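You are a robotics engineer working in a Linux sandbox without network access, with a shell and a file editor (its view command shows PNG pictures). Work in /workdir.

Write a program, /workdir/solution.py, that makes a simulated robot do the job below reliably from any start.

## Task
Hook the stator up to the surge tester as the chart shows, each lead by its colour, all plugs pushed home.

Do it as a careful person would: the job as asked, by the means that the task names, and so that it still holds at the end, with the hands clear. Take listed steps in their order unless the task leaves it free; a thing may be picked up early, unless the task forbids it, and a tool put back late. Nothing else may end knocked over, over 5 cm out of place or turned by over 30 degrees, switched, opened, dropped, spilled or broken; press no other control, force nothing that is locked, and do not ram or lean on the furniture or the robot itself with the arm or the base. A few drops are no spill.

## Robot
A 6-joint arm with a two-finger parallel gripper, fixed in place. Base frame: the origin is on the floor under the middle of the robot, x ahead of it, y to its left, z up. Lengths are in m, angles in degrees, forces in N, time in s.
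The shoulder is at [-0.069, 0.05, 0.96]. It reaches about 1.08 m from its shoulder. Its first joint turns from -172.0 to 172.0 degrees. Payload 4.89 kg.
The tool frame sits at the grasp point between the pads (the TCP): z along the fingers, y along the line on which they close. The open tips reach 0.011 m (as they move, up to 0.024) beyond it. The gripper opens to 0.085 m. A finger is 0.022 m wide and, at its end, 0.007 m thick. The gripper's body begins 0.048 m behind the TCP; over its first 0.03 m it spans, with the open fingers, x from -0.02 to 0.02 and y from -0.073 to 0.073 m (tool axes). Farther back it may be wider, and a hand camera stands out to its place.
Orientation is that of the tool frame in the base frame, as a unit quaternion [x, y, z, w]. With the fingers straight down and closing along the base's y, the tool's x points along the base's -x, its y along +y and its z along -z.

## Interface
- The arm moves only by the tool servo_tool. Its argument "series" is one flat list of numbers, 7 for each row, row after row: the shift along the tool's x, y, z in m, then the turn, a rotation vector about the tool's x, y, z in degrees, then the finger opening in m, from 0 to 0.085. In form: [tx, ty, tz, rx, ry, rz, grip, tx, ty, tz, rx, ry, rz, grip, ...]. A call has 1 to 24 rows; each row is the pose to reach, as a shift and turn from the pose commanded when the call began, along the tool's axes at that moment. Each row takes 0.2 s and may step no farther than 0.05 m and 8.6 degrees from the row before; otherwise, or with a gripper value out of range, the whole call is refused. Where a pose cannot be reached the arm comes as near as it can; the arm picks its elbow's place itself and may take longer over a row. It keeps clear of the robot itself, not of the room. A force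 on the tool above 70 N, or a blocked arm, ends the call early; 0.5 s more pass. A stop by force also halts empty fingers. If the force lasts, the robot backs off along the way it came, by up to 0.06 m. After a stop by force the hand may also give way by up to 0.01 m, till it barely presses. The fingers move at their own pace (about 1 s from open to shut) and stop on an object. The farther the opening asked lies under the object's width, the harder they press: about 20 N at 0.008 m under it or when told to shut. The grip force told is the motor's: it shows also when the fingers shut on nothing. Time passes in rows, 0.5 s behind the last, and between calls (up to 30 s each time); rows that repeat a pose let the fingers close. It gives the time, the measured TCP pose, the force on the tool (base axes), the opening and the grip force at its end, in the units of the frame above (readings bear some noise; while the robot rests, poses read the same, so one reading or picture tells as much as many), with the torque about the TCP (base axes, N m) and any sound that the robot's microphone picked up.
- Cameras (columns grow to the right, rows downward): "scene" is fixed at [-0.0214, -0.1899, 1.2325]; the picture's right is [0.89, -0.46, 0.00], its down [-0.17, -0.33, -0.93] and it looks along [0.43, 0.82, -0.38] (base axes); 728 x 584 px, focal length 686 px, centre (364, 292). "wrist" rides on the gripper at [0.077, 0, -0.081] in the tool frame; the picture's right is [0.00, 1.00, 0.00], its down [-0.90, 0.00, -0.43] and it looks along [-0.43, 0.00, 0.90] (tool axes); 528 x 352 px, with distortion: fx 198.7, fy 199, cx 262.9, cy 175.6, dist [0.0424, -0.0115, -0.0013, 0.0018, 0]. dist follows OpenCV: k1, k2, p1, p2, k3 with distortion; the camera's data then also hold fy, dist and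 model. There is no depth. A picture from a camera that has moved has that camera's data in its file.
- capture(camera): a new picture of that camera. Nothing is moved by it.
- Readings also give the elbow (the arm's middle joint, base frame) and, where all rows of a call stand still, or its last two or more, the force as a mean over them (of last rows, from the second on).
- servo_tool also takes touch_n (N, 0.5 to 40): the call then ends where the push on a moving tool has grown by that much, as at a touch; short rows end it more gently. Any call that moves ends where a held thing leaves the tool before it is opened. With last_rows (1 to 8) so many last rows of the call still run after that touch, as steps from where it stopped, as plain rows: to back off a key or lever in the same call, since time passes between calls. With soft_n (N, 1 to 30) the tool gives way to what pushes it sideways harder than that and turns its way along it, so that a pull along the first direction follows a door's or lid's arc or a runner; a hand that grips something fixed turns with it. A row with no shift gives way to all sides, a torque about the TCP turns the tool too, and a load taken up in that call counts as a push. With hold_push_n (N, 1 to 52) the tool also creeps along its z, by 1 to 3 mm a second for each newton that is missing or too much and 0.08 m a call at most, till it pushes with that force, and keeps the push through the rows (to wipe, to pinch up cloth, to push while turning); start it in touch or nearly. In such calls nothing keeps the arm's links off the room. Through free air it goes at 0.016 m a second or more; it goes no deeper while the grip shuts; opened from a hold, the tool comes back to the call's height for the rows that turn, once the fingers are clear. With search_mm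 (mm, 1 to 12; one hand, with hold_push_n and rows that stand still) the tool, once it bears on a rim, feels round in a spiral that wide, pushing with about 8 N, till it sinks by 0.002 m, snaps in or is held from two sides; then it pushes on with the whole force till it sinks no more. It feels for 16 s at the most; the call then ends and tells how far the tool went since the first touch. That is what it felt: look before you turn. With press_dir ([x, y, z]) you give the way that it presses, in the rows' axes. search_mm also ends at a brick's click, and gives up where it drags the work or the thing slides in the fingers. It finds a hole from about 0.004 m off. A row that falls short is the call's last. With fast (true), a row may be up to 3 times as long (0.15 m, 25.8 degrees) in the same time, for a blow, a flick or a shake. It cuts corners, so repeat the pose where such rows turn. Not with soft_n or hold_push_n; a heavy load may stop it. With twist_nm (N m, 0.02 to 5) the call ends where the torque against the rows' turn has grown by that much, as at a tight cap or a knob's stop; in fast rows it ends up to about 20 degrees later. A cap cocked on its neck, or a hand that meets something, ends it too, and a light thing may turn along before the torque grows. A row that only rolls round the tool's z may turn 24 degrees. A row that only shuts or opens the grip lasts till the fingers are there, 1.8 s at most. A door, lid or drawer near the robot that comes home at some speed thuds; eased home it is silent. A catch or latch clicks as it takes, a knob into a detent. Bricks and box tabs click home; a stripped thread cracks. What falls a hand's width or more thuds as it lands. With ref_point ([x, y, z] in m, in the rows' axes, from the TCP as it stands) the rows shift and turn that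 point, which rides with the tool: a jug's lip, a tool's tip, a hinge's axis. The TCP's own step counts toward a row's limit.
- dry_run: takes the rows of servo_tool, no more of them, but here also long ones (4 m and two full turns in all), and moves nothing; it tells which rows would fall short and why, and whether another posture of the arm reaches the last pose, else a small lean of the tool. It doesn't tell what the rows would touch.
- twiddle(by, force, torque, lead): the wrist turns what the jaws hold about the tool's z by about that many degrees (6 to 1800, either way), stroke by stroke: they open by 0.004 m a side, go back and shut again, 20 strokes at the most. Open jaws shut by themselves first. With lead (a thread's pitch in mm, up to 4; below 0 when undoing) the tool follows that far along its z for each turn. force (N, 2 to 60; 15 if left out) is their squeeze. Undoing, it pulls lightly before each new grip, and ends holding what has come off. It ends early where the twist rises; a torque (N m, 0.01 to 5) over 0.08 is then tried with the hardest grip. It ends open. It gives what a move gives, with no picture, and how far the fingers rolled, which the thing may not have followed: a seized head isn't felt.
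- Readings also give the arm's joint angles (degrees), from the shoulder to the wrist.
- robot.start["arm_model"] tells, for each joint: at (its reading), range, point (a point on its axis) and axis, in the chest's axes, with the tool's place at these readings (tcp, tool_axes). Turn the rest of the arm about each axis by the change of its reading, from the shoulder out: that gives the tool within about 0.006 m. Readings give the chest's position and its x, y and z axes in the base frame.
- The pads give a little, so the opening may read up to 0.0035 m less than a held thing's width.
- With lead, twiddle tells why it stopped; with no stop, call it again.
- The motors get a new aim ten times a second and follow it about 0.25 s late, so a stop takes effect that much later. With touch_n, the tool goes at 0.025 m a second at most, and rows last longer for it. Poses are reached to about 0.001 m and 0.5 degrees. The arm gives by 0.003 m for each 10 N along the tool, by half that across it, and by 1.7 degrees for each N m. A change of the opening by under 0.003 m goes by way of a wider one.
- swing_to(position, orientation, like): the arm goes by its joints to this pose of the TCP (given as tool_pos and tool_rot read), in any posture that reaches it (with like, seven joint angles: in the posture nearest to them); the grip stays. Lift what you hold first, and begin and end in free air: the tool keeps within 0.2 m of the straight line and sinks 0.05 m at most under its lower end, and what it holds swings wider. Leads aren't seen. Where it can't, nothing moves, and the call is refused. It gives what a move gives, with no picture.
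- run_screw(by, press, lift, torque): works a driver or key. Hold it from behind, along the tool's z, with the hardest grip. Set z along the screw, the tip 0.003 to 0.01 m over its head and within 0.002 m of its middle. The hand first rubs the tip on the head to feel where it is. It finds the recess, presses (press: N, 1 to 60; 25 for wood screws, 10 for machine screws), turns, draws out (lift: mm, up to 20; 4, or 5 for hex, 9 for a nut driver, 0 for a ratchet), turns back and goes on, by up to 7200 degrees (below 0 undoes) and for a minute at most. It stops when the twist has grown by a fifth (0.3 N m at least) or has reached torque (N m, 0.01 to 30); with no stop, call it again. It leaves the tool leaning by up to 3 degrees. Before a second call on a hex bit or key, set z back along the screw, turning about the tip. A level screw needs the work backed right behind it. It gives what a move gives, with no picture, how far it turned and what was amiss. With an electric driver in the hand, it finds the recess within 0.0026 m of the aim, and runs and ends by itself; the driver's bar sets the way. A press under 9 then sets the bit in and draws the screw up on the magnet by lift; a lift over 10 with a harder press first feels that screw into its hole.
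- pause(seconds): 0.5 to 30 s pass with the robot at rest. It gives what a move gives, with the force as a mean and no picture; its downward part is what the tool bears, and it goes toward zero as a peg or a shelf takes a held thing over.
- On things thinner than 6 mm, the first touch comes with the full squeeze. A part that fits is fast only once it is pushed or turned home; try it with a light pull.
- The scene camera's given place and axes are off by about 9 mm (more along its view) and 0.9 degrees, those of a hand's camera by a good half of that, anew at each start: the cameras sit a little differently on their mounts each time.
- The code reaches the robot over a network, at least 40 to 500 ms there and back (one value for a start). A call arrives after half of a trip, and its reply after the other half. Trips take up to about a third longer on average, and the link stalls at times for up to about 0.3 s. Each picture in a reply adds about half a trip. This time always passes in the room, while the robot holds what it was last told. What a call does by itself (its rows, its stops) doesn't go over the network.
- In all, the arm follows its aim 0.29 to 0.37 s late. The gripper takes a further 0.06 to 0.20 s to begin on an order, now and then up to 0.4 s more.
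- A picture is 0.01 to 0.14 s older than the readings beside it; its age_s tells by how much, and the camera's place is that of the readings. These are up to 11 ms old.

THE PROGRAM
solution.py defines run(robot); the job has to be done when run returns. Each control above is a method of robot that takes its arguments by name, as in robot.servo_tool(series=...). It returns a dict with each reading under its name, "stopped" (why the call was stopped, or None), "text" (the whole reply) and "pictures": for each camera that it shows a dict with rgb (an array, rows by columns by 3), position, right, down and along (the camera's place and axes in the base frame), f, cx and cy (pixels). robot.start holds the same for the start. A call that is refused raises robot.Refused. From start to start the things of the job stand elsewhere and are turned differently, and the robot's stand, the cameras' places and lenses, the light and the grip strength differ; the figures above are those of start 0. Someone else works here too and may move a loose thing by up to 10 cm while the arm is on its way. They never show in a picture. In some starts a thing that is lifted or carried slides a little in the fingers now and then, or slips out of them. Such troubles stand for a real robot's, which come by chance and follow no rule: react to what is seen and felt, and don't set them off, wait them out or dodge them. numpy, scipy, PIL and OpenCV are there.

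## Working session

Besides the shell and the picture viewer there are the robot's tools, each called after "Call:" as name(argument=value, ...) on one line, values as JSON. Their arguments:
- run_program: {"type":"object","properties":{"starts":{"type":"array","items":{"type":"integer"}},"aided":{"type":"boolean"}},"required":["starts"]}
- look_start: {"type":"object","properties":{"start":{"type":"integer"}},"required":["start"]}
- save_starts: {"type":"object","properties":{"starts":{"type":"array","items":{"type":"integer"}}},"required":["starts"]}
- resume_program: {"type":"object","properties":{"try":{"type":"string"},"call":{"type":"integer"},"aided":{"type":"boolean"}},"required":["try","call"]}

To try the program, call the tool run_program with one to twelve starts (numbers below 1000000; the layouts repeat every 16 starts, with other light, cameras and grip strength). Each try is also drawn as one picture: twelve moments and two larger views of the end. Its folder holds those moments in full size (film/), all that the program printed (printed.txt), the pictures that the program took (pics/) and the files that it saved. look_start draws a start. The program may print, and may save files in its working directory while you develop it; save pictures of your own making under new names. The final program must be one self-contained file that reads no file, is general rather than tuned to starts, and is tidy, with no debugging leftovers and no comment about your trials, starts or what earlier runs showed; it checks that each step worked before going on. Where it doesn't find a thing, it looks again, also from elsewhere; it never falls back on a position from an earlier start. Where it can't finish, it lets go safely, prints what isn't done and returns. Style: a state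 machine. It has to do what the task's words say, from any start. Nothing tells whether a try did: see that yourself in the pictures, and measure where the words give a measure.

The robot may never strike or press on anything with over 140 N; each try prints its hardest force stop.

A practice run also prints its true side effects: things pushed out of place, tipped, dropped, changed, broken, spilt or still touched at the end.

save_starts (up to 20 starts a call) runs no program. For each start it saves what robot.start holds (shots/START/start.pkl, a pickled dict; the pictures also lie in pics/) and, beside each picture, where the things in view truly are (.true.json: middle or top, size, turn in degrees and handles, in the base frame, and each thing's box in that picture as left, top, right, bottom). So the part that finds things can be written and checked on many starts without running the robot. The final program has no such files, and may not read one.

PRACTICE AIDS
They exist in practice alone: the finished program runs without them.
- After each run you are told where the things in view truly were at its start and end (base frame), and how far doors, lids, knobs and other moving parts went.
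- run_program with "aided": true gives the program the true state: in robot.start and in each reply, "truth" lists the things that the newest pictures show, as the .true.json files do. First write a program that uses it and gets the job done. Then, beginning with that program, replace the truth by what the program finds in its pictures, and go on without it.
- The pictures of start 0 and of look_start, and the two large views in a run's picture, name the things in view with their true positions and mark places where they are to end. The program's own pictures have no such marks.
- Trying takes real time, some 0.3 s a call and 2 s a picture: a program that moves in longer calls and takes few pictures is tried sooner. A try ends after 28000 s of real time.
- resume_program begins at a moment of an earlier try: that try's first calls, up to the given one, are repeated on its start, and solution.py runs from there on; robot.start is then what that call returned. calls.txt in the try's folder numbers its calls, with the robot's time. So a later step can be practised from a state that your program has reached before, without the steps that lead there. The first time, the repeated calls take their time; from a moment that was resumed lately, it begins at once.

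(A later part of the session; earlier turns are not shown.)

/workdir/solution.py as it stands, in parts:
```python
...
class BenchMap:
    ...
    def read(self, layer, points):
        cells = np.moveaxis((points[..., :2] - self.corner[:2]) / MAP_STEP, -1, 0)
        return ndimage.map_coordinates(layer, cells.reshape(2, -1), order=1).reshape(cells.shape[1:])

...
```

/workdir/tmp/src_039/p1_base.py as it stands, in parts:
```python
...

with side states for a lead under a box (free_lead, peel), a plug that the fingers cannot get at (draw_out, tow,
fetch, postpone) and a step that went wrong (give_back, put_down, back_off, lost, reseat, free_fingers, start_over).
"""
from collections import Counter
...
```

```bash
cd /workdir && cat src/p4_arm.py; cat dev/hooks.py; cat dev/log.py
```

```text
# ---------------------------------------------------------------- the arm

class Pose:
    """A place of the TCP and the hand's yaw, tilt and roll there (see hand_axes)."""

    def __init__(self, place, yaw, tilt=0.0, roll=0.0):
        self.place, self.yaw, self.tilt, self.roll = np.array(place, float), yaw, tilt, roll
        self.axes = hand_axes(yaw, tilt, roll)

    @classmethod
    def from_axes(cls, place, axes):
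        yaw, roll, pitch = Rotation.from_matrix(axes * (-1, 1, -1)).as_euler("ZXY")
        return cls(place, yaw, -pitch, roll)

    @classmethod
    def with_camera_at(cls, camera, yaw, tilt=0.0, roll=0.0):
        return cls(camera - hand_axes(yaw, tilt, roll) @ CAMERA_MOUNT, yaw, tilt, roll)

    def shifted(self, shift):
        return Pose(self.place + shift, self.yaw, self.tilt, self.roll)

    def raised_to(self, z):
        return self.shifted(max(z - self.place[2], 0.0) * UP)

    def carry(self, points):
        """Points of the tool frame in the base frame."""
        return points @ self.axes.T + self.place


class Arm:
    """Moves, readings and pictures. Places are counted as the hand camera's data count them."""

    def __init__(self, robot):
        self.robot, self.model = robot, robot.start["arm_model"]
        self.chest = np.array(robot.start["chest position"])
        self.mount, self.offset = np.zeros(6), np.zeros(3)
        self.reply, self.sounds = robot.start, []
        self._read(robot.start)
        self.offset = robot.start["pictures"]["wrist"]["position"] - self.pose.carry(CAMERA_MOUNT)
        self._read(robot.start)
        self.grip = min(self.opening, 0.085)

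    def _read(self, reply):
        self.pose = Pose.from_axes(reply["tool_pos"] + self.offset, Rotation.from_quat(reply["tool_rot"]).as_matrix())
        self.opening = reply["grip_width"]
        self.force = np.array(reply.get("mean force", reply["force"]))
        self.joints = rad(reply["joint angles"])
        if reply.get("heard"):
            self.sounds.append(str(reply["heard"]))

    def heard(self, sound):
        return any(sound in noise for noise in self.sounds)

    def _servo(self, rows, **options):
        """Run rows of (shift, turn) in the tool's axes; tells whether they all ran."""
        series = [float(value) for shift, rotvec in rows for value in (*shift, *np.degrees(rotvec), self.grip)]
        self.reply = self.robot.servo_tool(series=series, **options)
        self._read(self.reply)
        return not self.reply["stopped"]

    def follow(self, goals, stride=0.04, **options):
        """Go straight from goal to goal; tells whether the last one was reached."""
        steps = []
        for start, goal in zip([self.pose] + goals, goals):
            steps += self.steps(start, goal, stride)
        base = self.pose
        for first in range(0, len(steps), 22):
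            part = steps[first:first + 22]
            rows = [(base.axes.T @ (pose.place - base.place), turn_between(base.axes, pose.axes)) for pose in part]
            base = part[-1]
            if not self._servo(rows, **options) or np.linalg.norm(self.pose.place - base.place) > 0.012:
                return False
        return True

    def swing(self, goal):
        """Go to a pose in free air by the joints, where the straight way is barred."""
        joints = self.joints_at(goal)
        like = {} if joints is None else {"like": np.degrees(joints).tolist()}
        try:
            self.reply = self.robot.swing_to(position=(goal.place - self.offset).tolist(),
                                             orientation=Rotation.from_matrix(goal.axes).as_quat().tolist(), **like)
        except self.robot.Refused:
            return False
        self._read(self.reply)
        return not self.reply["stopped"]

    def settle(self, goal, **options):
        """Go to a goal and take out what the arm falls short by."""
        for _ in range(3):
            if not self.follow([goal], 0.02, **options):
                return False
            if np.linalg.norm(self.pose.place - goal.place) < 0.0006:
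                break
        return True

    def nudge(self, shift, stride=0.01, rest=0, **options):
        """Shift the commanded pose, whatever the tool bears on, then stand still for `rest` rows."""
        local = self.pose.axes.T @ shift
        count = min(int(np.linalg.norm(shift) / stride) + 1, 24 - rest)
        parts = list(np.arange(1, count + 1) / count) + [1.0] * rest
        return self._servo([(local * part, np.zeros(3)) for part in parts], **options)

        self.grip = opening
        self.nudge(np.zeros(3), rest=2)

    def look(self):
        """A view from the hand camera."""
        picture = self.robot.capture(camera="wrist")["pictures"]["wrist"]
        view = View(picture, self.mount, opening=self.opening)
        view.tool = self.pose.axes, view.told_place - self.pose.axes @ CAMERA_MOUNT
        return view

    def _forward(self, joints):
        """The tool's axes and place at these joint angles, and how each joint moves it."""
        rotation, shift, lines = np.eye(3), self.chest.copy(), []
        for angle, point, axis in zip(joints - rad(self.model["at"]), self.model["point"], self.model["axis"]):
            lines.append((rotation @ point + shift, rotation @ axis))
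            step = turn(np.multiply(axis, angle))
            rotation, shift = rotation @ step, shift + rotation @ (point - step @ point)
        place = rotation @ self.model["tcp"] + shift
        points, axes = np.array(lines).transpose(1, 0, 2)
        jacobian = np.hstack([np.cross(axes, place - points), 0.3 * axes]).T
        return rotation @ np.array(self.model["tool_axes"]).T, place, jacobian

    def joints_at(self, pose):
        """The joint angles for a pose in the working posture, or None if it is out of reach or near a joint's end."""
        bearing = np.arctan2(pose.place[1], pose.place[0]) - 0.2
        joints = np.r_[bearing, rad([25, 0, 90, 115, 90]), bearing - pose.yaw]
        low, high = rad(self.model["range"]).T + rad([[4, 4, 0, 14, 4, 4, 4], [-4, -4, 0, -4, -4, -4, -4]])
        for _ in range(25):
            axes, place, jacobian = self._forward(joints)
            error = np.r_[pose.place - place, 0.3 * axes @ turn_between(axes, pose.axes)]
            if np.linalg.norm(error) < 0.0005:
                joints[6] = wrap(joints[6])
                return joints if low[6] <= joints[6] <= high[6] else None
            change = jacobian.T @ np.linalg.solve(jacobian @ jacobian.T + 1e-4 * np.eye(6), error)
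            joints += change * min(1, 0.5 / np.abs(change).max())
            joints[:6] = np.clip(joints[:6], low[:6], high[:6])
        return None

    def reaches(self, pose):
        return self.joints_at(pose) is not None

    def steps(self, start, goal, stride):
        """Poses on the straight way from start to goal, turning the way round that the last joint allows."""
        yaw_change = wrap(goal.yaw - start.yaw)
        if abs(yaw_change) > rad(8) or np.linalg.norm(goal.place - start.place) > 0.1:
            first = self.joints if start is self.pose else self.joints_at(start)
            last = self.joints_at(goal)
            if first is not None and last is not None:
                about = (last[0] - last[6]) - (first[0] - first[6])
                yaw_change = about + wrap(yaw_change - about)
        angles = np.array([yaw_change, goal.tilt - start.tilt, goal.roll - start.roll])
        shift = goal.place - start.place
        count = int(max(np.linalg.norm(shift) / stride, np.abs(angles).sum() / rad(8))) + 1
        return [Pose(start.place + shift * part, *((start.yaw, start.tilt, start.roll) + angles * part))
                for part in np.arange(1, count + 1) / count]


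# ======== development hooks
import pickle as _pk, time as _tm
class _Rec:
    def __init__(s, robot):
        s._r = robot; s.start = robot.start; s.Refused = robot.Refused; s.n = 0
        s.f = open('trace.txt', 'w'); s.p = open('calls.pkl', 'wb')
        _pk.dump((0, 'start', {}, {k: v for k, v in robot.start.items() if k != 'pictures'}), s.p)
    def note(s, *a):
        s.f.write('# ' + ' '.join(str(np.round(x, 4).tolist()) if isinstance(x, (np.ndarray, float)) else str(x) for x in a) + '\n'); s.f.flush()
    def keep(s, name, obj):
        _pk.dump((s.n, 'keep', name, obj), s.p); s.p.flush()
    def __getattr__(s, name):
        def call(**kw):
            d = getattr(s._r, name)(**kw); s.n += 1
            _pk.dump((s.n, name, kw, {k: v for k, v in d.items() if k != 'pictures'}), s.p); s.p.flush()
            if 'tool_pos' in d:
                o = {k: (np.round(v, 2).tolist() if k == 'press_dir' else v) for k, v in kw.items() if k != 'series'}
                known = ('text','truth','pictures','tool_pos','tool_rot','elbow','chest position','chest axes','time_s','joint angles','stops so far',"joints allow a turn about the tool's z of",'force','mean force','wrist_torque','grip_width','grip_force')
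                e = {k: str(v)[:(60 if k == 'stopped' else 200)] for k, v in d.items() if k not in known and v is not None and not k.startswith('stopped in')}
                s.f.write(f"{s.n} t{d['time_s']} r{len(kw.get('series', []))//7} {o or ''} p{d['tool_pos']} F{np.round(d.get('mean force', d['force']),1).tolist()} w{d['grip_width']} g{d['grip_force']} {e or ''}\n")
            else: s.f.write(f"{s.n} {name} {kw.get('camera','')}\n")
            s.f.flush()
            return d
        return call


# ======== development logging
def _fmt(x):
    if isinstance(x, Plug): return f'{x.colour}@{np.round(x.place,4).tolist()} y{np.degrees(x.yaw):.1f} p{np.degrees(x.pitch):.1f}' + (f' c{len(x.cable)}' if x.cable is not None else '')
    if isinstance(x, Hold): return f'hold{np.round(x.place*1000,1).tolist()} y{np.degrees(np.arcsin(x.axis[1])):.1f} t{np.degrees(np.arctan2(x.axis[2],-x.axis[0])):.1f}'
    if isinstance(x, Pose): return f'P{np.round(x.place,4).tolist()} y{np.degrees(x.yaw):.0f} t{np.degrees(x.tilt):.0f}'
    if isinstance(x, Pinch): return f'pinch {_fmt(x.pose)} w{x.opening*1000:.0f} cr{x.crowding:.2f}'
    if isinstance(x, (list, tuple)): return '[' + ', '.join(map(_fmt, x)) + ']'
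    if isinstance(x, (np.ndarray, float)): return str(np.round(x, 4).tolist())
    return getattr(x, '__name__', None) or str(x)
_R = [None]; _STATES = []
def _wrap(owner, name, after=None):
    f = owner[name] if isinstance(owner, dict) else getattr(owner, name, None)
    if f is None: return
    def g(*a, **k):
        r = f(*a, **k)
        if _R[0]: _R[0].note(name, '->', _fmt(after(a, r) if after else r))
        return r
    g.__name__ = name
    owner.__setitem__(name, g) if isinstance(owner, dict) else setattr(owner, name, g)
for _n in ("shed", "grip_lightly", "touch_down", 'loose_plugs', 'haul'): _wrap(Job, _n)
_wrap(Job, 'replace_plug', lambda a, r: a[1])
for _n in ('grasp', 'hook', 'cable_pinch', 'free_spot', 'way_round', 'roll_at', 'peel'): _wrap(Planner, _n)
_wrap(globals(), 'fit_seated_plug', lambda a, r: (a[1].colour,) + r)
_wrap(Job, 'press', lambda a, r: (r, a[0].hold, Hold(a[0].socket.plug(), a[0].arm.pose)))
_wrap(Hold, 'refit', lambda a, r: (a[0],) + r)
_wrap(Panel, 'is_in_place')
_wrap(globals(), 'fit_lying_plug', None) if 0 else 0
_wrap(Panel, 'fit', lambda a, r: (a[0].name, len(a[1]), r, a[0].pose))
def _state(name):
    f = getattr(Job, name)
    def g(self):
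        _R[0].keep('job', dict(plug=self.plug and (self.plug.colour, self.plug.place, self.plug.yaw), socket=self.socket and self.socket.label, hold=self.hold and (self.hold.place.copy(), self.hold.axis.copy()), state=name, mount=self.arm.mount, offset=self.arm.offset, poses=[p.pose for p in self.panels], seated=[s.label for s in self.seated]))
        _R[0].note('=====', name, self.socket.label if self.socket else '', self.socket.colour if self.socket else '', f'cpu{_tm.process_time():.0f}')
        _STATES.append(name + (':' + self.socket.label if name in ('push_home',) else ''))
        return f(self)
    g.__name__ = name
    setattr(Job, name, g)
import inspect as _ins, re as _re
for _n in 'find_bench look_around find_panels measure_panels read_chart scan choose inspect draw_out grasp tow fetch free_lead peel carry sight_socket postpone release aim push_home put_down lost free_fingers slide_out unplug start_over give_back back_off reseat check finish'.split():
    if hasattr(Job, _n): _state(_n)
def run(robot):
    _R[0] = _Rec(robot); job = _JOB(_R[0])
    try: job.run()
    finally:
        usual = 'find_bench find_panels measure_panels read_chart choose grasp carry aim finish push_home sight_socket release'.split()
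        from collections import Counter
        print(len(job.seated), 'seated;', dict(Counter(s for s in _STATES if s.split(':')[0] not in usual)), 'pushes', sum(s.startswith('push') for s in _STATES), 'last', _STATES[-1])
_JOB = Job
_shed = Job.shed
def shed(self):
    _shed(self); _STATES.append('shed')
Job.shed = shed
_wrap(Job, 'judge', lambda a, r: (a[1].label, a[2]))
_wrap(BenchMap, 'front_edge'); _wrap(BenchMap, 'clutter', lambda a, r: len(r))
_CAP = [3200]
_choose = Job.choose
def choose(self):
    return _choose(self) if self.arm.reply['time_s'] < _CAP[0] else self.finish
Job.choose = choose
```

```bash
cd /workdir && cp -r src tmp/src_043 && python3 - <<'E'
import re
p='src/p1_base.py'
s=open(p).read()
old="""with side states for a lead under a box (free_lead, peel), a plug that the fingers cannot get at (draw_out, tow,
fetch, postpone) and a step that went wrong (give_back, put_down, back_off, lost, reseat, free_fingers, start_over).
"""
new="""with side states for a lead under a box (free_lead, peel), a plug that is hard to get at (draw_out, tow, fetch,
slide_out, postpone) and a step that went wrong (give_back, put_down, back_off, lost, reseat, unplug, free_fingers,
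start_over).
"""
assert old in s
open(p,'w').write(s.replace(old,new))
E
cat src/p*.py > solution.py && python3 -c "import ast;ast.parse(open('solution.py').read())" && awk 'length>120' solution.py | wc -l && grep -n "open(\|print(\|pickle\|truth" solution.py; python3 -m pyflakes solution.py 2>&1 | head
```

```text
0
1312:                print(f"Step {state.__name__} failed: {trouble}")
1868:        print("The fingers are stuck.")
2070:        print("Not done: " + ", ".join(missing) if missing else "All ten plugs are home.")
python3.13: No module named pyflakes
```

Call:
run_program(starts=[241,242,250,251,240,243,244,245,246,247,248,249])

```text
start 241: the program ran to its end; ended at 1797 s after 668 calls; force stops 0; side effects: none; picture: runs/044_start241/film.png
truly, at the start (base frame, m): red test lead middle [0.312, -0.536, 0.743]; red test plug middle [0.494, -0.353, 0.746], turned -42.0 degrees; red test plug middle [0.129, -0.718, 0.746], turned -40.0 degrees; yellow test lead middle [0.327, -0.688, 0.743]; yellow test plug middle [0.468, -0.472, 0.746], turned -39.0 degrees; yellow test plug middle [0.195, -0.91, 0.746], turned 148.0 degrees; blue test lead middle [0.264, -0.526, 0.743]; blue test plug middle [0.439, -0.337, 0.746], turned -41.0 degrees; blue test plug middle [0.087, -0.714, 0.746], turned 128.0 degrees; black test lead middle [0.387, -0.695, 0.743]; black test plug middle [0.521, -0.474, 0.746], turned -29.0 degrees; black test plug middle [0.253, -0.915, 0.746], turned 0.0 degrees; green test lead middle [0.361, -0.534, 0.743]; green test plug middle [0.541, -0.349, 0.746], turned -42.0 degrees; green test plug middle [0.18, -0.718, 0.746], turned 123.0 degrees; surge tester middle [0.592, -0.617, 0.803], turned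 -135.0 degrees
truly, at the end (base frame, m): red test lead middle [0.373, -0.517, 0.756]; red test plug middle [0.578, -0.492, 0.78], turned -132.0 degrees; red test plug middle [0.321, -0.688, 0.78], turned -138.0 degrees; yellow test lead middle [0.339, -0.568, 0.758]; yellow test plug middle [0.55, -0.521, 0.78], turned -134.0 degrees; yellow test plug middle [0.266, -0.745, 0.78], turned -138.0 degrees; blue test lead middle [0.36, -0.494, 0.76]; blue test plug middle [0.522, -0.549, 0.78], turned -110.0 degrees; blue test plug middle [0.377, -0.63, 0.78], turned 79.0 degrees; black test lead middle [0.36, -0.591, 0.768]; black test plug middle [0.494, -0.578, 0.78], turned -135.0 degrees; black test plug middle [0.293, -0.716, 0.78], turned -134.0 degrees; green test lead middle [0.39, -0.541, 0.756]; green test plug middle [0.466, -0.606, 0.78], turned -136.0 degrees; green test plug middle [0.349, -0.659, 0.78], turned 48.0 degrees; stator contact block middle [0.398, -0.762, 0.831], turned -134.0 degrees
All ten plugs are home.

start 242: the program ran to its end; ended at 1366 s after 472 calls; force stops 0; side effects: none; picture: runs/044_start242/film.png
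truly, at the start (base frame, m): red test lead middle [0.306, 0.515, 0.743]; red test plug middle [0.297, 0.769, 0.746], turned 18.0 degrees; red test plug middle [0.305, 0.259, 0.746], turned 6.0 degrees; yellow test lead middle [0.367, 0.51, 0.743]; yellow test plug middle [0.367, 0.768, 0.746], turned 2.0 degrees; yellow test plug middle [0.367, 0.252, 0.746], turned 177.0 degrees; blue test lead middle [0.243, 0.463, 0.743]; blue test plug middle [0.245, 0.721, 0.746], turned 2.0 degrees; blue test plug middle [0.24, 0.205, 0.746], turned 156.0 degrees; black test lead middle [0.428, 0.465, 0.743]; black test plug middle [0.428, 0.722, 0.746], turned -4.0 degrees; black test plug middle [0.442, 0.209, 0.746], turned -178.0 degrees; green test lead middle [0.265, 0.593, 0.743]; green test plug middle [0.257, 0.85, 0.746], turned 6.0 degrees; green test plug middle [0.311, 0.347, 0.746], turned -153.0 degrees
truly, at the end (base frame, m): red test lead middle [0.338, 0.542, 0.76]; red test plug middle [0.46, 0.711, 0.78], turned -89.0 degrees; red test plug middle [0.425, 0.369, 0.78], turned -139.0 degrees; yellow test lead middle [0.359, 0.478, 0.756]; yellow test plug middle [0.462, 0.671, 0.78], turned -85.0 degrees; yellow test plug middle [0.429, 0.289, 0.78], turned 96.0 degrees; blue test lead middle [0.328, 0.564, 0.759]; blue test plug middle [0.465, 0.632, 0.78], turned -86.0 degrees; blue test plug middle [0.421, 0.449, 0.78], turned 138.0 degrees; black test lead middle [0.33, 0.471, 0.756]; black test plug middle [0.467, 0.592, 0.78], turned -84.0 degrees; black test plug middle [0.427, 0.329, 0.78], turned -93.0 degrees; green test lead middle [0.317, 0.497, 0.757]; green test plug middle [0.469, 0.552, 0.78], turned 91.0 degrees; green test plug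 middle [0.423, 0.409, 0.78], turned 94.0 degrees; stator contact block middle [0.532, 0.374, 0.831], turned -87.0 degrees
All ten plugs are home.

start 250: the program ran to its end; ended at 1408 s after 502 calls; force stops 0; side effects: none; picture: runs/044_start250/film.png
truly, at the start (base frame, m): red test lead middle [0.344, 0.528, 0.743]; red test plug middle [0.343, 0.786, 0.746], turned 3.0 degrees; red test plug middle [0.343, 0.27, 0.746], turned 6.0 degrees; yellow test lead middle [0.495, 0.394, 0.744]; yellow test plug middle [0.488, 0.636, 0.746], turned -22.0 degrees; yellow test plug middle [0.564, 0.152, 0.746], turned 16.0 degrees; blue test lead middle [0.43, 0.618, 0.743]; blue test plug middle [0.433, 0.874, 0.746], turned 2.0 degrees; blue test plug middle [0.426, 0.364, 0.747], turned -24.0 degrees; black test lead middle [0.413, 0.485, 0.744]; black test plug middle [0.419, 0.74, 0.746], turned 178.0 degrees; black test plug middle [0.417, 0.229, 0.746], turned -1.0 degrees; green test lead middle [0.382, 0.495, 0.743]; green test plug middle [0.377, 0.753, 0.746], turned 3.0 degrees; green test plug middle [0.385, 0.237, 0.746], turned 166.0 degrees
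truly, at the end (base frame, m): red test lead middle [0.388, 0.536, 0.758]; red test plug middle [0.502, 0.701, 0.78], turned -36.0 degrees; red test plug middle [0.496, 0.374, 0.78], turned 83.0 degrees; yellow test lead middle [0.412, 0.488, 0.759]; yellow test plug middle [0.503, 0.661, 0.78], turned -87.0 degrees; yellow test plug middle [0.484, 0.295, 0.78], turned -100.0 degrees; blue test lead middle [0.435, 0.597, 0.763]; blue test plug middle [0.504, 0.621, 0.78], turned -91.0 degrees; blue test plug middle [0.509, 0.453, 0.78], turned 82.0 degrees; black test lead middle [0.414, 0.508, 0.756]; black test plug middle [0.505, 0.581, 0.78], turned -89.0 degrees; black test plug middle [0.49, 0.334, 0.78], turned 83.0 degrees; green test lead middle [0.402, 0.508, 0.759]; green test plug middle [0.506, 0.541, 0.78], turned -89.0 degrees; green test plug middle [0.503, 0.413, 0.78], turned -142.0 degrees; stator contact block middle [0.602, 0.357, 0.831], turned -99.0 degrees
All ten plugs are home.

start 251: the program ran to its end; ended at 1426 s after 520 calls; force stops 0; side effects: none; picture: runs/044_start251/film.png
truly, at the start (base frame, m): red test lead middle [0.354, 0.539, 0.744]; red test plug middle [0.424, 0.778, 0.746], turned -33.0 degrees; red test plug middle [0.348, 0.284, 0.746], turned 179.0 degrees; yellow test lead middle [0.49, 0.626, 0.743]; yellow test plug middle [0.502, 0.882, 0.746], turned 178.0 degrees; yellow test plug middle [0.492, 0.369, 0.746], turned 1.0 degrees; blue test lead middle [0.326, 0.644, 0.744]; blue test plug middle [0.344, 0.898, 0.746], turned -180.0 degrees; blue test plug middle [0.323, 0.387, 0.746], turned -5.0 degrees; black test lead middle [0.461, 0.526, 0.743]; black test plug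 middle [0.448, 0.784, 0.746], turned 8.0 degrees; black test plug middle [0.49, 0.271, 0.746], turned -172.0 degrees; green test lead middle [0.35, 0.605, 0.743]; green test plug middle [0.308, 0.86, 0.746], turned 7.0 degrees; green test plug middle [0.392, 0.351, 0.746], turned 176.0 degrees
truly, at the end (base frame, m): red test lead middle [0.391, 0.546, 0.758]; red test plug middle [0.471, 0.729, 0.78], turned -68.0 degrees; red test plug middle [0.526, 0.416, 0.78], turned -85.0 degrees; yellow test lead middle [0.435, 0.5, 0.756]; yellow test plug middle [0.483, 0.691, 0.78], turned 106.0 degrees; yellow test plug middle [0.531, 0.336, 0.78], turned 96.0 degrees; blue test lead middle [0.377, 0.569, 0.759]; blue test plug middle [0.496, 0.653, 0.78], turned -70.0 degrees; blue test plug middle [0.521, 0.496, 0.78], turned -86.0 degrees; black test lead middle [0.419, 0.48, 0.756]; black test plug middle [0.508, 0.615, 0.78], turned -44.0 degrees; black test plug middle [0.528, 0.376, 0.78], turned -91.0 degrees; green test lead middle [0.412, 0.552, 0.76]; green test plug middle [0.52, 0.576, 0.78], turned -86.0 degrees; green test plug middle [0.523, 0.456, 0.78], turned 94.0 degrees; stator contact block middle [0.633, 0.423, 0.831], turned -86.0 degrees
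All ten plugs are home.

start 240: the program ran to its end; ended at 1065 s after 418 calls; force stops 0; side effects: none; picture: runs/044_start240/film.png
truly, at the start (base frame, m): red test lead middle [0.297, 0.558, 0.743]; red test plug middle [0.296, 0.816, 0.746], turned 3.0 degrees; red test plug middle [0.298, 0.3, 0.746], turned 7.0 degrees; yellow test lead middle [0.374, 0.655, 0.743]; yellow test plug middle [0.395, 0.909, 0.746], turned -7.0 degrees; yellow test plug middle [0.358, 0.4, 0.746], turned 170.0 degrees; blue test lead middle [0.266, 0.575, 0.743]; blue test plug middle [0.262, 0.833, 0.746], turned 3.0 degrees; blue test plug middle [0.269, 0.317, 0.746], turned 172.0 degrees; black test lead middle [0.449, 0.467, 0.743]; black test plug middle [0.423, 0.723, 0.746], turned 8.0 degrees; black test plug middle [0.474, 0.21, 0.746], turned 172.0 degrees; green test lead middle [0.366, 0.652, 0.744]; green test plug middle [0.439, 0.898, 0.746], turned 167.0 degrees; green test plug middle [0.318, 0.401, 0.746], turned -3.0 degrees
truly, at the end (base frame, m): red test lead middle [0.358, 0.581, 0.763]; red test plug middle [0.466, 0.758, 0.78], turned -91.0 degrees; red test plug middle [0.454, 0.415, 0.78], turned -88.0 degrees; yellow test lead middle [0.383, 0.53, 0.762]; yellow test plug middle [0.465, 0.718, 0.78], turned -86.0 degrees; yellow test plug middle [0.465, 0.336, 0.78], turned -82.0 degrees; blue test lead middle [0.325, 0.58, 0.759]; blue test plug middle [0.465, 0.678, 0.78], turned -97.0 degrees; blue test plug middle [0.443, 0.494, 0.78], turned -85.0 degrees; black test lead middle [0.345, 0.498, 0.755]; black test plug middle [0.465, 0.638, 0.78], turned -89.0 degrees; black test plug middle [0.459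, 0.375, 0.78], turned 114.0 degrees; green test lead middle [0.341, 0.558, 0.756]; green test plug middle [0.465, 0.598, 0.78], turned 89.0 degrees; green test plug middle [0.448, 0.454, 0.78], turned -85.0 degrees; stator contact block middle [0.56, 0.43, 0.831], turned -82.0 degrees
All ten plugs are home.

start 243: the program ran to its end; ended at 952 s after 356 calls; force stops 0; side effects: none; picture: runs/044_start243/film.png
truly, at the start (base frame, m): red test lead middle [0.396, 0.66, 0.743]; red test plug middle [0.412, 0.917, 0.746], turned 2.0 degrees; red test plug middle [0.377, 0.402, 0.746], turned 23.0 degrees; yellow test lead middle [0.467, 0.572, 0.743]; yellow test plug middle [0.471, 0.83, 0.746], turned 1.0 degrees; yellow test plug middle [0.462, 0.314, 0.746], turned 176.0 degrees; blue test lead middle [0.341, 0.521, 0.743]; blue test plug middle [0.342, 0.779, 0.746], turned 2.0 degrees; blue test plug middle [0.338, 0.263, 0.746], turned 172.0 degrees; black test lead middle [0.511, 0.504, 0.743]; black test plug middle [0.498, 0.762, 0.746], turned 4.0 degrees; black test plug middle [0.522, 0.247, 0.746], turned 170.0 degrees; green test lead middle [0.406, 0.579, 0.743]; green test plug middle [0.338, 0.822, 0.746], turned 31.0 degrees; green test plug middle [0.423, 0.323, 0.746], turned -179.0 degrees; small rotor middle [0.51, 0.125, 0.807], turned -90.0 degrees
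truly, at the end (base frame, m): red test lead middle [0.466, 0.615, 0.763]; red test plug middle [0.555, 0.749, 0.78], turned 110.0 degrees; red test plug middle [0.564, 0.428, 0.78], turned 78.0 degrees; yellow test lead middle [0.45, 0.533, 0.756]; yellow test plug middle [0.553, 0.709, 0.78], turned -89.0 degrees; yellow test plug middle [0.547, 0.35, 0.78], turned -106.0 degrees; blue test lead middle [0.433, 0.59, 0.761]; blue test plug middle [0.551, 0.669, 0.78], turned -88.0 degrees; blue test plug middle [0.58, 0.506, 0.78], turned -102.0 degrees; black test lead middle [0.437, 0.514, 0.753]; black test plug middle [0.55, 0.629, 0.78], turned -45.0 degrees; black test plug middle [0.555, 0.389, 0.78], turned -104.0 degrees; green test lead middle [0.445, 0.558, 0.76]; green test plug middle [0.548, 0.589, 0.78], turned -96.0 degrees; green test plug middle [0.572, 0.467, 0.78], turned 79.0 degrees; stator contact block middle [0.668, 0.406, 0.831], turned -102.0 degrees
All ten plugs are home.

start 244: the program ran to its end; ended at 1283 s after 487 calls; force stops 0; side effects: none; picture: runs/044_start244/film.png
truly, at the start (base frame, m): red test lead middle [0.551, -0.289, 0.743]; red test plug middle [0.552, -0.031, 0.746], turned 2.0 degrees; red test plug middle [0.548, -0.547, 0.746], turned 9.0 degrees; yellow test lead middle [0.653, -0.179, 0.743]; yellow test plug middle [0.631, 0.078, 0.746], turned 5.0 degrees; yellow test plug middle [0.669, -0.437, 0.746], turned 177.0 degrees; blue test lead middle [0.58, -0.387, 0.744]; blue test plug middle [0.517, -0.137, 0.746], turned 13.0 degrees; blue test plug middle [0.641, -0.638, 0.746], turned -167.0 degrees; black test lead middle [0.698, -0.346, 0.743]; black test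 plug middle [0.661, -0.091, 0.746], turned 10.0 degrees; black test plug middle [0.733, -0.602, 0.746], turned 174.0 degrees; green test lead middle [0.635, -0.277, 0.743]; green test plug middle [0.591, -0.022, 0.746], turned 13.0 degrees; green test plug middle [0.68, -0.531, 0.746], turned 128.0 degrees
truly, at the end (base frame, m): red test lead middle [0.638, -0.237, 0.76]; red test plug middle [0.756, -0.08, 0.78], turned -92.0 degrees; red test plug middle [0.74, -0.407, 0.78], turned -146.0 degrees; yellow test lead middle [0.648, -0.293, 0.757]; yellow test plug middle [0.754, -0.12, 0.78], turned -91.0 degrees; yellow test plug middle [0.726, -0.486, 0.78], turned -103.0 degrees; blue test lead middle [0.631, -0.264, 0.758]; blue test plug middle [0.752, -0.16, 0.78], turned -94.0 degrees; blue test plug middle [0.755, -0.329, 0.78], turned -101.0 degrees; black test lead middle [0.626, -0.301, 0.756]; black test plug middle [0.75, -0.2, 0.78], turned -93.0 degrees; black test plug middle [0.733, -0.447, 0.78], turned -102.0 degrees; green test lead middle [0.626, -0.268, 0.759]; green test plug middle [0.748, -0.24, 0.78], turned -94.0 degrees; green test plug middle [0.747, -0.368, 0.78], turned 93.0 degrees; stator contact block middle [0.846, -0.427, 0.831], turned -100.0 degrees
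All ten plugs are home.

start 245: the program ran to its end; ended at 1163 s after 452 calls; force stops 0; side effects: none; picture: runs/044_start245/film.png
truly, at the start (base frame, m): red test lead middle [0.344, -0.526, 0.744]; red test plug middle [0.513, -0.333, 0.746], turned -40.0 degrees; red test plug middle [0.17, -0.713, 0.747], turned 160.0 degrees; yellow test lead middle [0.466, -0.561, 0.743]; yellow test plug middle [0.646, -0.381, 0.746], turned -41.0 degrees; yellow test plug middle [0.281, -0.733, 0.747], turned -63.0 degrees; blue test lead middle [0.29, -0.589, 0.744]; blue test plug middle [0.477, -0.413, 0.746], turned 136.0 degrees; blue test plug middle [0.106, -0.769, 0.746], turned -42.0 degrees; black test lead middle [0.358, -0.741, 0.743]; black test plug middle [0.544, -0.562, 0.746], turned -44.0 degrees; black test plug middle [0.173, -0.921, 0.746], turned 130.0 degrees; green test lead middle [0.396, -0.61, 0.744]; green test plug middle [0.609, -0.471, 0.746], turned -71.0 degrees; green test plug middle [0.197, -0.772, 0.746], turned 126.0 degrees
truly, at the end (base frame, m): red test lead middle [0.371, -0.624, 0.757]; red test plug middle [0.562, -0.575, 0.78], turned -122.0 degrees; red test plug middle [0.313, -0.782, 0.78], turned 48.0 degrees; yellow test lead middle [0.329, -0.66, 0.756]; yellow test plug middle [0.541, -0.609, 0.78], turned 58.0 degrees; yellow test plug middle [0.258, -0.841, 0.78], turned 51.0 degrees; blue test lead middle [0.338, -0.611, 0.757]; blue test plug middle [0.52, -0.643, 0.78], turned 58.0 degrees; blue test plug middle [0.366, -0.723, 0.78], turned 50.0 degrees; black test lead middle [0.32, -0.666, 0.758]; black test plug middle [0.499, -0.677, 0.78], turned -125.0 degrees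; black test plug middle [0.285, -0.811, 0.78], turned -132.0 degrees; green test lead middle [0.352, -0.627, 0.76]; green test plug middle [0.478, -0.711, 0.78], turned -120.0 degrees; green test plug middle [0.339, -0.753, 0.78], turned -135.0 degrees; stator contact block middle [0.391, -0.855, 0.831], turned -133.0 degrees
All ten plugs are home.

start 246: the program ran to its end; ended at 1036 s after 402 calls; force stops 0; side effects: none; picture: runs/044_start246/film.png
truly, at the start (base frame, m): red test lead middle [0.368, 0.535, 0.743]; red test plug middle [0.38, 0.794, 0.746], turned -3.0 degrees; red test plug middle [0.358, 0.277, 0.746], turned 12.0 degrees; yellow test lead middle [0.369, 0.553, 0.744]; yellow test plug middle [0.327, 0.805, 0.746], turned -173.0 degrees; yellow test plug middle [0.401, 0.3, 0.746], turned 7.0 degrees; blue test lead middle [0.318, 0.472, 0.743]; blue test plug middle [0.323, 0.729, 0.746], turned 4.0 degrees; blue test plug middle [0.304, 0.214, 0.746], turned 175.0 degrees; black test lead middle [0.455, 0.51, 0.743]; black test plug middle [0.426, 0.766, 0.746], turned 9.0 degrees; black test plug middle [0.483, 0.253, 0.746], turned 173.0 degrees; green test lead middle [0.41, 0.405, 0.743]; green test plug middle [0.433, 0.66, 0.746], turned -15.0 degrees; green test plug middle [0.42, 0.148, 0.746], turned 156.0 degrees
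truly, at the end (base frame, m): red test lead middle [0.407, 0.487, 0.758]; red test plug middle [0.489, 0.644, 0.78], turned 93.0 degrees; red test plug middle [0.532, 0.318, 0.78], turned 82.0 degrees; yellow test lead middle [0.41, 0.416, 0.756]; yellow test plug middle [0.49, 0.604, 0.78], turned -87.0 degrees; yellow test plug middle [0.521, 0.239, 0.78], turned 83.0 degrees; blue test lead middle [0.389, 0.462, 0.759]; blue test plug middle [0.492, 0.564, 0.78], turned -87.0 degrees; blue test plug middle [0.544, 0.397, 0.78], turned -98.0 degrees; black test lead middle [0.422, 0.427, 0.754]; black test plug middle [0.494, 0.524, 0.78], turned -91.0 degrees; black test plug middle [0.527, 0.278, 0.78], turned 104.0 degrees; green test lead middle [0.385, 0.438, 0.763]; green test plug middle [0.495, 0.484, 0.78], turned -86.0 degrees; green test plug middle [0.538, 0.358, 0.78], turned -98.0 degrees; stator contact block middle [0.638, 0.303, 0.831], turned -98.0 degrees
All ten plugs are home.

start 247: the program ran to its end; ended at 1228 s after 423 calls; force stops 0; side effects: none; picture: runs/044_start247/film.png
truly, at the start (base frame, m): red test lead middle [0.308, 0.47, 0.743]; red test plug middle [0.295, 0.728, 0.746], turned 6.0 degrees; red test plug middle [0.321, 0.212, 0.746], turned 9.0 degrees; yellow test lead middle [0.44, 0.678, 0.743]; yellow test plug middle [0.451, 0.935, 0.746], turned 0.0 degrees; yellow test plug middle [0.428, 0.42, 0.746], turned 173.0 degrees; blue test lead middle [0.251, 0.585, 0.743]; blue test plug middle [0.26, 0.843, 0.746], turned 0.0 degrees; blue test plug middle [0.241, 0.327, 0.746], turned 169.0 degrees; black test lead middle [0.383, 0.548, 0.743]; black test plug middle [0.398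, 0.806, 0.746], turned -3.0 degrees; black test plug middle [0.366, 0.29, 0.746], turned 168.0 degrees; green test lead middle [0.415, 0.503, 0.743]; green test plug middle [0.405, 0.759, 0.746], turned 11.0 degrees; green test plug middle [0.401, 0.245, 0.746], turned 116.0 degrees; small rotor middle [0.41, 0.125, 0.807], turned -90.0 degrees
truly, at the end (base frame, m): red test lead middle [0.361, 0.553, 0.763]; red test plug middle [0.469, 0.726, 0.78], turned -79.0 degrees; red test plug middle [0.471, 0.415, 0.78], turned -73.0 degrees; yellow test lead middle [0.388, 0.523, 0.755]; yellow test plug middle [0.476, 0.687, 0.78], turned -82.0 degrees; yellow test plug middle [0.458, 0.336, 0.78], turned 83.0 degrees; blue test lead middle [0.349, 0.57, 0.759]; blue test plug middle [0.482, 0.647, 0.78], turned -93.0 degrees; blue test plug middle [0.483, 0.494, 0.78], turned -139.0 degrees; black test lead middle [0.39, 0.532, 0.757]; black test plug middle [0.488, 0.607, 0.78], turned -95.0 degrees; black test plug middle [0.465, 0.375, 0.78], turned 81.0 degrees; green test lead middle [0.391, 0.512, 0.758]; green test plug middle [0.494, 0.568, 0.78], turned -86.0 degrees; green test plug middle [0.477, 0.454, 0.78], turned 81.0 degrees; stator contact block middle [0.576, 0.399, 0.831], turned -99.0 degrees
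All ten plugs are home.

start 248: the program ran to its end; ended at 1102 s after 427 calls; force stops 0; side effects: none; picture: runs/044_start248/film.png
truly, at the start (base frame, m): red test lead middle [0.361, 0.415, 0.743]; red test plug middle [0.336, 0.672, 0.746], turned 8.0 degrees; red test plug middle [0.384, 0.158, 0.746], turned 12.0 degrees; yellow test lead middle [0.448, 0.416, 0.744]; yellow test plug middle [0.424, 0.669, 0.747], turned 175.0 degrees; yellow test plug middle [0.475, 0.162, 0.746], turned 6.0 degrees; blue test lead middle [0.304, 0.539, 0.743]; blue test plug middle [0.301, 0.797, 0.746], turned 3.0 degrees; blue test plug middle [0.305, 0.281, 0.746], turned 172.0 degrees; black test lead middle [0.458, 0.552, 0.743]; black test plug middle [0.45, 0.81, 0.746], turned 0.0 degrees; black test plug middle [0.485, 0.297, 0.747], turned -158.0 degrees; green test lead middle [0.406, 0.459, 0.743]; green test plug middle [0.379, 0.716, 0.746], turned 8.0 degrees; green test plug middle [0.432, 0.202, 0.746], turned 174.0 degrees; small rotor middle [0.46, 0.075, 0.807], turned -90.0 degrees
truly, at the end (base frame, m): red test lead middle [0.395, 0.492, 0.76]; red test plug middle [0.484, 0.693, 0.78], turned -74.0 degrees; red test plug middle [0.49, 0.366, 0.78], turned 93.0 degrees; yellow test lead middle [0.401, 0.453, 0.757]; yellow test plug middle [0.494, 0.655, 0.78], turned -74.0 degrees; yellow test plug middle [0.491, 0.286, 0.78], turned 101.0 degrees; blue test lead middle [0.366, 0.531, 0.758]; blue test plug middle [0.505, 0.616, 0.78], turned 25.0 degrees; blue test plug middle [0.49, 0.446, 0.78], turned -91.0 degrees; black test lead middle [0.385, 0.454, 0.758]; black test plug middle [0.515, 0.578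, 0.78], turned 105.0 degrees; black test plug middle [0.491, 0.326, 0.78], turned -89.0 degrees; green test lead middle [0.408, 0.464, 0.757]; green test plug middle [0.525, 0.539, 0.78], turned -75.0 degrees; green test plug middle [0.49, 0.406, 0.78], turned 90.0 degrees; stator contact block middle [0.597, 0.367, 0.831], turned -89.0 degrees
All ten plugs are home.

start 249: the program ran to its end; ended at 1034 s after 390 calls; force stops 0; side effects: none; picture: runs/044_start249/film.png
truly, at the start (base frame, m): red test lead middle [0.346, 0.67, 0.743]; red test plug middle [0.36, 0.926, 0.746], turned 0.0 degrees; red test plug middle [0.316, 0.417, 0.747], turned -7.0 degrees; yellow test lead middle [0.416, 0.542, 0.743]; yellow test plug middle [0.417, 0.799, 0.746], turned 2.0 degrees; yellow test plug middle [0.413, 0.284, 0.746], turned 177.0 degrees; blue test lead middle [0.33, 0.476, 0.743]; blue test plug middle [0.329, 0.722, 0.746], turned -25.0 degrees; blue test plug middle [0.377, 0.226, 0.746], turned 149.0 degrees; black test lead middle [0.471, 0.515, 0.743]; black test plug middle [0.485, 0.773, 0.746], turned -2.0 degrees; black test plug middle [0.454, 0.258, 0.746], turned 164.0 degrees; green test lead middle [0.379, 0.568, 0.743]; green test plug middle [0.381, 0.826, 0.746], turned 2.0 degrees; green test plug middle [0.388, 0.311, 0.746], turned 164.0 degrees
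truly, at the end (base frame, m): red test lead middle [0.413, 0.595, 0.759]; red test plug middle [0.523, 0.743, 0.78], turned 89.0 degrees; red test plug middle [0.52, 0.423, 0.78], turned 70.0 degrees; yellow test lead middle [0.404, 0.54, 0.76]; yellow test plug middle [0.52, 0.703, 0.78], turned -92.0 degrees; yellow test plug middle [0.493, 0.348, 0.78], turned 71.0 degrees; blue test lead middle [0.413, 0.558, 0.76]; blue test plug middle [0.516, 0.664, 0.78], turned 89.0 degrees; blue test plug middle [0.547, 0.498, 0.78], turned -110.0 degrees; black test lead middle [0.42, 0.514, 0.759]; black test plug middle [0.514, 0.624, 0.78], turned -97.0 degrees; black test plug middle [0.506, 0.385, 0.78], turned 81.0 degrees; green test lead middle [0.401, 0.549, 0.759]; green test plug middle [0.511, 0.584, 0.78], turned 81.0 degrees; green test plug middle [0.533, 0.461, 0.78], turned 72.0 degrees; stator contact block middle [0.62, 0.387, 0.831], turned -110.0 degrees
All ten plugs are home.
```

```bash
cd /workdir && cmp <(cat src/p*.py) solution.py && echo same && ls runs/044_start241 runs/044_start241/film | head -40 && cat runs/044_start241/printed.txt | head; ls runs | tail -14
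```

```text
same
runs/044_start241:
calls.txt
film
film.png
pics
printed.txt
solution.py

runs/044_start241/film:
00_0s.png
01_37s.png
02_116s.png
03_180s.png
04_251s.png
05_372s.png
06_613s.png
07_869s.png
08_1071s.png
09_1257s.png
10_1571s.png
11_1797s.png
All ten plugs are home.
043_start235
043_start237
044_start240
044_start241
044_start242
044_start243
044_start244
044_start245
044_start246
044_start247
044_start248
044_start249
044_start250
044_start251
```

View /workdir/runs/044_start241/film.png

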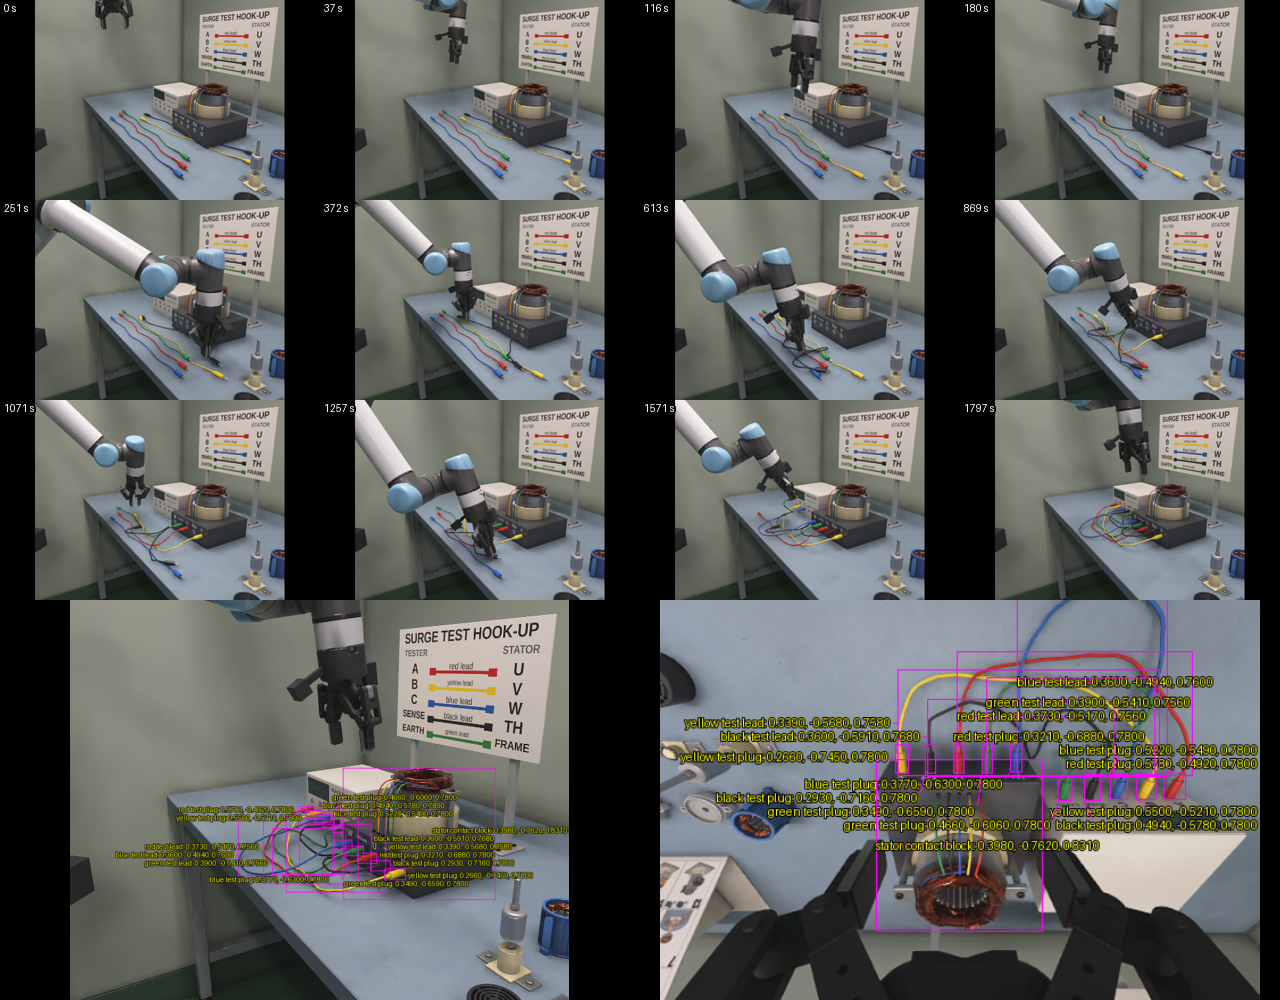

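```bash
cd /workdir && cat > tmp/rows044.py <<'E'
import numpy as np
# tester: red,yellow,blue,black,green ; block: W blue, FRAME green, U red, TH black, V yellow ; block middle, turn
D={
241:([(.578,-.492),(.55,-.521),(.522,-.549),(.494,-.578),(.466,-.606)],[(.377,-.63),(.349,-.659),(.321,-.688),(.293,-.716),(.266,-.745)],(.398,-.762)),
242:([(.46,.711),(.462,.671),(.465,.632),(.467,.592),(.469,.552)],[(.421,.449),(.423,.409),(.425,.369),(.427,.329),(.429,.289)],(.532,.374)),
250:([(.502,.701),(.503,.661),(.504,.621),(.505,.581),(.506,.541)],[(.509,.453),(.503,.413),(.496,.374),(.49,.334),(.484,.295)],(.602,.357)),
251:([(.471,.729),(.483,.691),(.496,.653),(.508,.615),(.52,.576)],[(.521,.496),(.523,.456),(.526,.416),(.528,.376),(.531,.336)],(.633,.423)),
240:([(.466,.758),(.465,.718),(.465,.678),(.465,.638),(.465,.598)],[(.443,.494),(.448,.454),(.454,.415),(.459,.375),(.465,.336)],(.56,.43)),
243:([(.555,.749),(.553,.709),(.551,.669),(.55,.629),(.548,.589)],[(.58,.506),(.572,.467),(.564,.428),(.555,.389),(.547,.35)],(.668,.406)),
244:([(.756,-.08),(.754,-.12),(.752,-.16),(.75,-.2),(.748,-.24)],[(.755,-.329),(.747,-.368),(.74,-.407),(.733,-.447),(.726,-.486)],(.846,-.427)),
245:([(.562,-.575),(.541,-.609),(.52,-.643),(.499,-.677),(.478,-.711)],[(.366,-.723),(.339,-.753),(.313,-.782),(.285,-.811),(.258,-.841)],(.391,-.855)),
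246:([(.489,.644),(.49,.604),(.492,.564),(.494,.524),(.495,.484)],[(.544,.397),(.538,.358),(.532,.318),(.527,.278),(.521,.239)],(.638,.303)),
247:([(.469,.726),(.476,.687),(.482,.647),(.488,.607),(.494,.568)],[(.483,.494),(.477,.454),(.471,.415),(.465,.375),(.458,.336)],(.576,.399)),
248:([(.484,.693),(.494,.655),(.505,.616),(.515,.578),(.525,.539)],[(.49,.446),(.49,.406),(.49,.366),(.491,.326),(.491,.286)],(.597,.367)),
249:([(.523,.743),(.52,.703),(.516,.664),(.514,.624),(.511,.584)],[(.547,.498),(.533,.461),(.52,.423),(.506,.385),(.493,.348)],(.62,.387)),
}
for k,(t,b,m) in sorted(D.items()):
    out=[]
    for r in (t,b):
        r=np.array(r)*1000;c=r.mean(0);v=np.linalg.svd(r-c)[2]
        p=np.abs(np.diff((r-c)@v[0]))
        out.append(f"off-line {np.abs((r-c)@v[1]).max():.1f} pitch {p.min():.1f}-{p.max():.1f}")
    print(k,' | '.join(out),'| row to block middle %.1f mm'%np.linalg.norm(np.array(b).mean(0)*1000-np.array(m)*1000))
E
python3 tmp/rows044.py
python3 - <<'E'
from PIL import Image
import glob
ims=[]
for s in range(240,252):
    im=Image.open(f'/workdir/runs/044_start{s}/film.png').convert('RGB').crop((70,600,570,1000)).resize((440,352))
    ims.append(im)
M=Image.new('RGB',(440*4,352*3))
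for i,im in enumerate(ims): M.paste(im,((i%4)*440,(i//4)*352))
M.save('/workdir/tmp/ends044.png')
ims=[]
for s in range(240,252):
    f=sorted(glob.glob(f'/workdir/runs/044_start{s}/pics/*wrist.png'),key=lambda p:int(p.split('/')[-1].split('_')[0]))[-2:]
    ims+= [Image.open(x).convert('RGB').crop((114,20,414,240)) for x in f]
M=Image.new('RGB',(300*6,220*4))
for i,im in enumerate(ims): M.paste(im,((i%6)*300,(i//6)*220))
M.save('/workdir/tmp/checks044.png')
E
```

```text
240 off-line 0.4 pitch 40.0-40.0 | off-line 0.3 pitch 39.5-40.3 | row to block middle 107.3 mm
241 off-line 0.2 pitch 39.6-40.3 | off-line 0.5 pitch 39.6-40.3 | row to block middle 106.9 mm
242 off-line 0.4 pitch 39.1-40.0 | off-line 0.0 pitch 40.0-40.0 | row to block middle 107.1 mm
243 off-line 0.4 pitch 40.0-40.0 | off-line 0.4 pitch 39.8-40.0 | row to block middle 106.7 mm
244 off-line 0.0 pitch 40.0-40.0 | off-line 0.4 pitch 39.6-40.6 | row to block middle 107.6 mm
245 off-line 0.0 pitch 40.0-40.0 | off-line 0.6 pitch 38.9-40.4 | row to block middle 107.4 mm
246 off-line 0.4 pitch 40.0-40.0 | off-line 0.4 pitch 39.5-40.4 | row to block middle 106.7 mm
247 off-line 0.5 pitch 39.5-40.4 | off-line 0.4 pitch 39.5-40.4 | row to block middle 106.4 mm
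248 off-line 0.3 pitch 39.3-40.5 | off-line 0.4 pitch 40.0-40.0 | row to block middle 106.6 mm
249 off-line 0.8 pitch 39.2-40.1 | off-line 0.4 pitch 39.2-40.5 | row to block middle 106.5 mm
250 off-line 0.0 pitch 40.0-40.0 | off-line 0.4 pitch 39.5-40.4 | row to block middle 106.9 mm
251 off-line 0.4 pitch 39.8-40.8 | off-line 0.3 pitch 40.0-40.1 | row to block middle 107.4 mm
```

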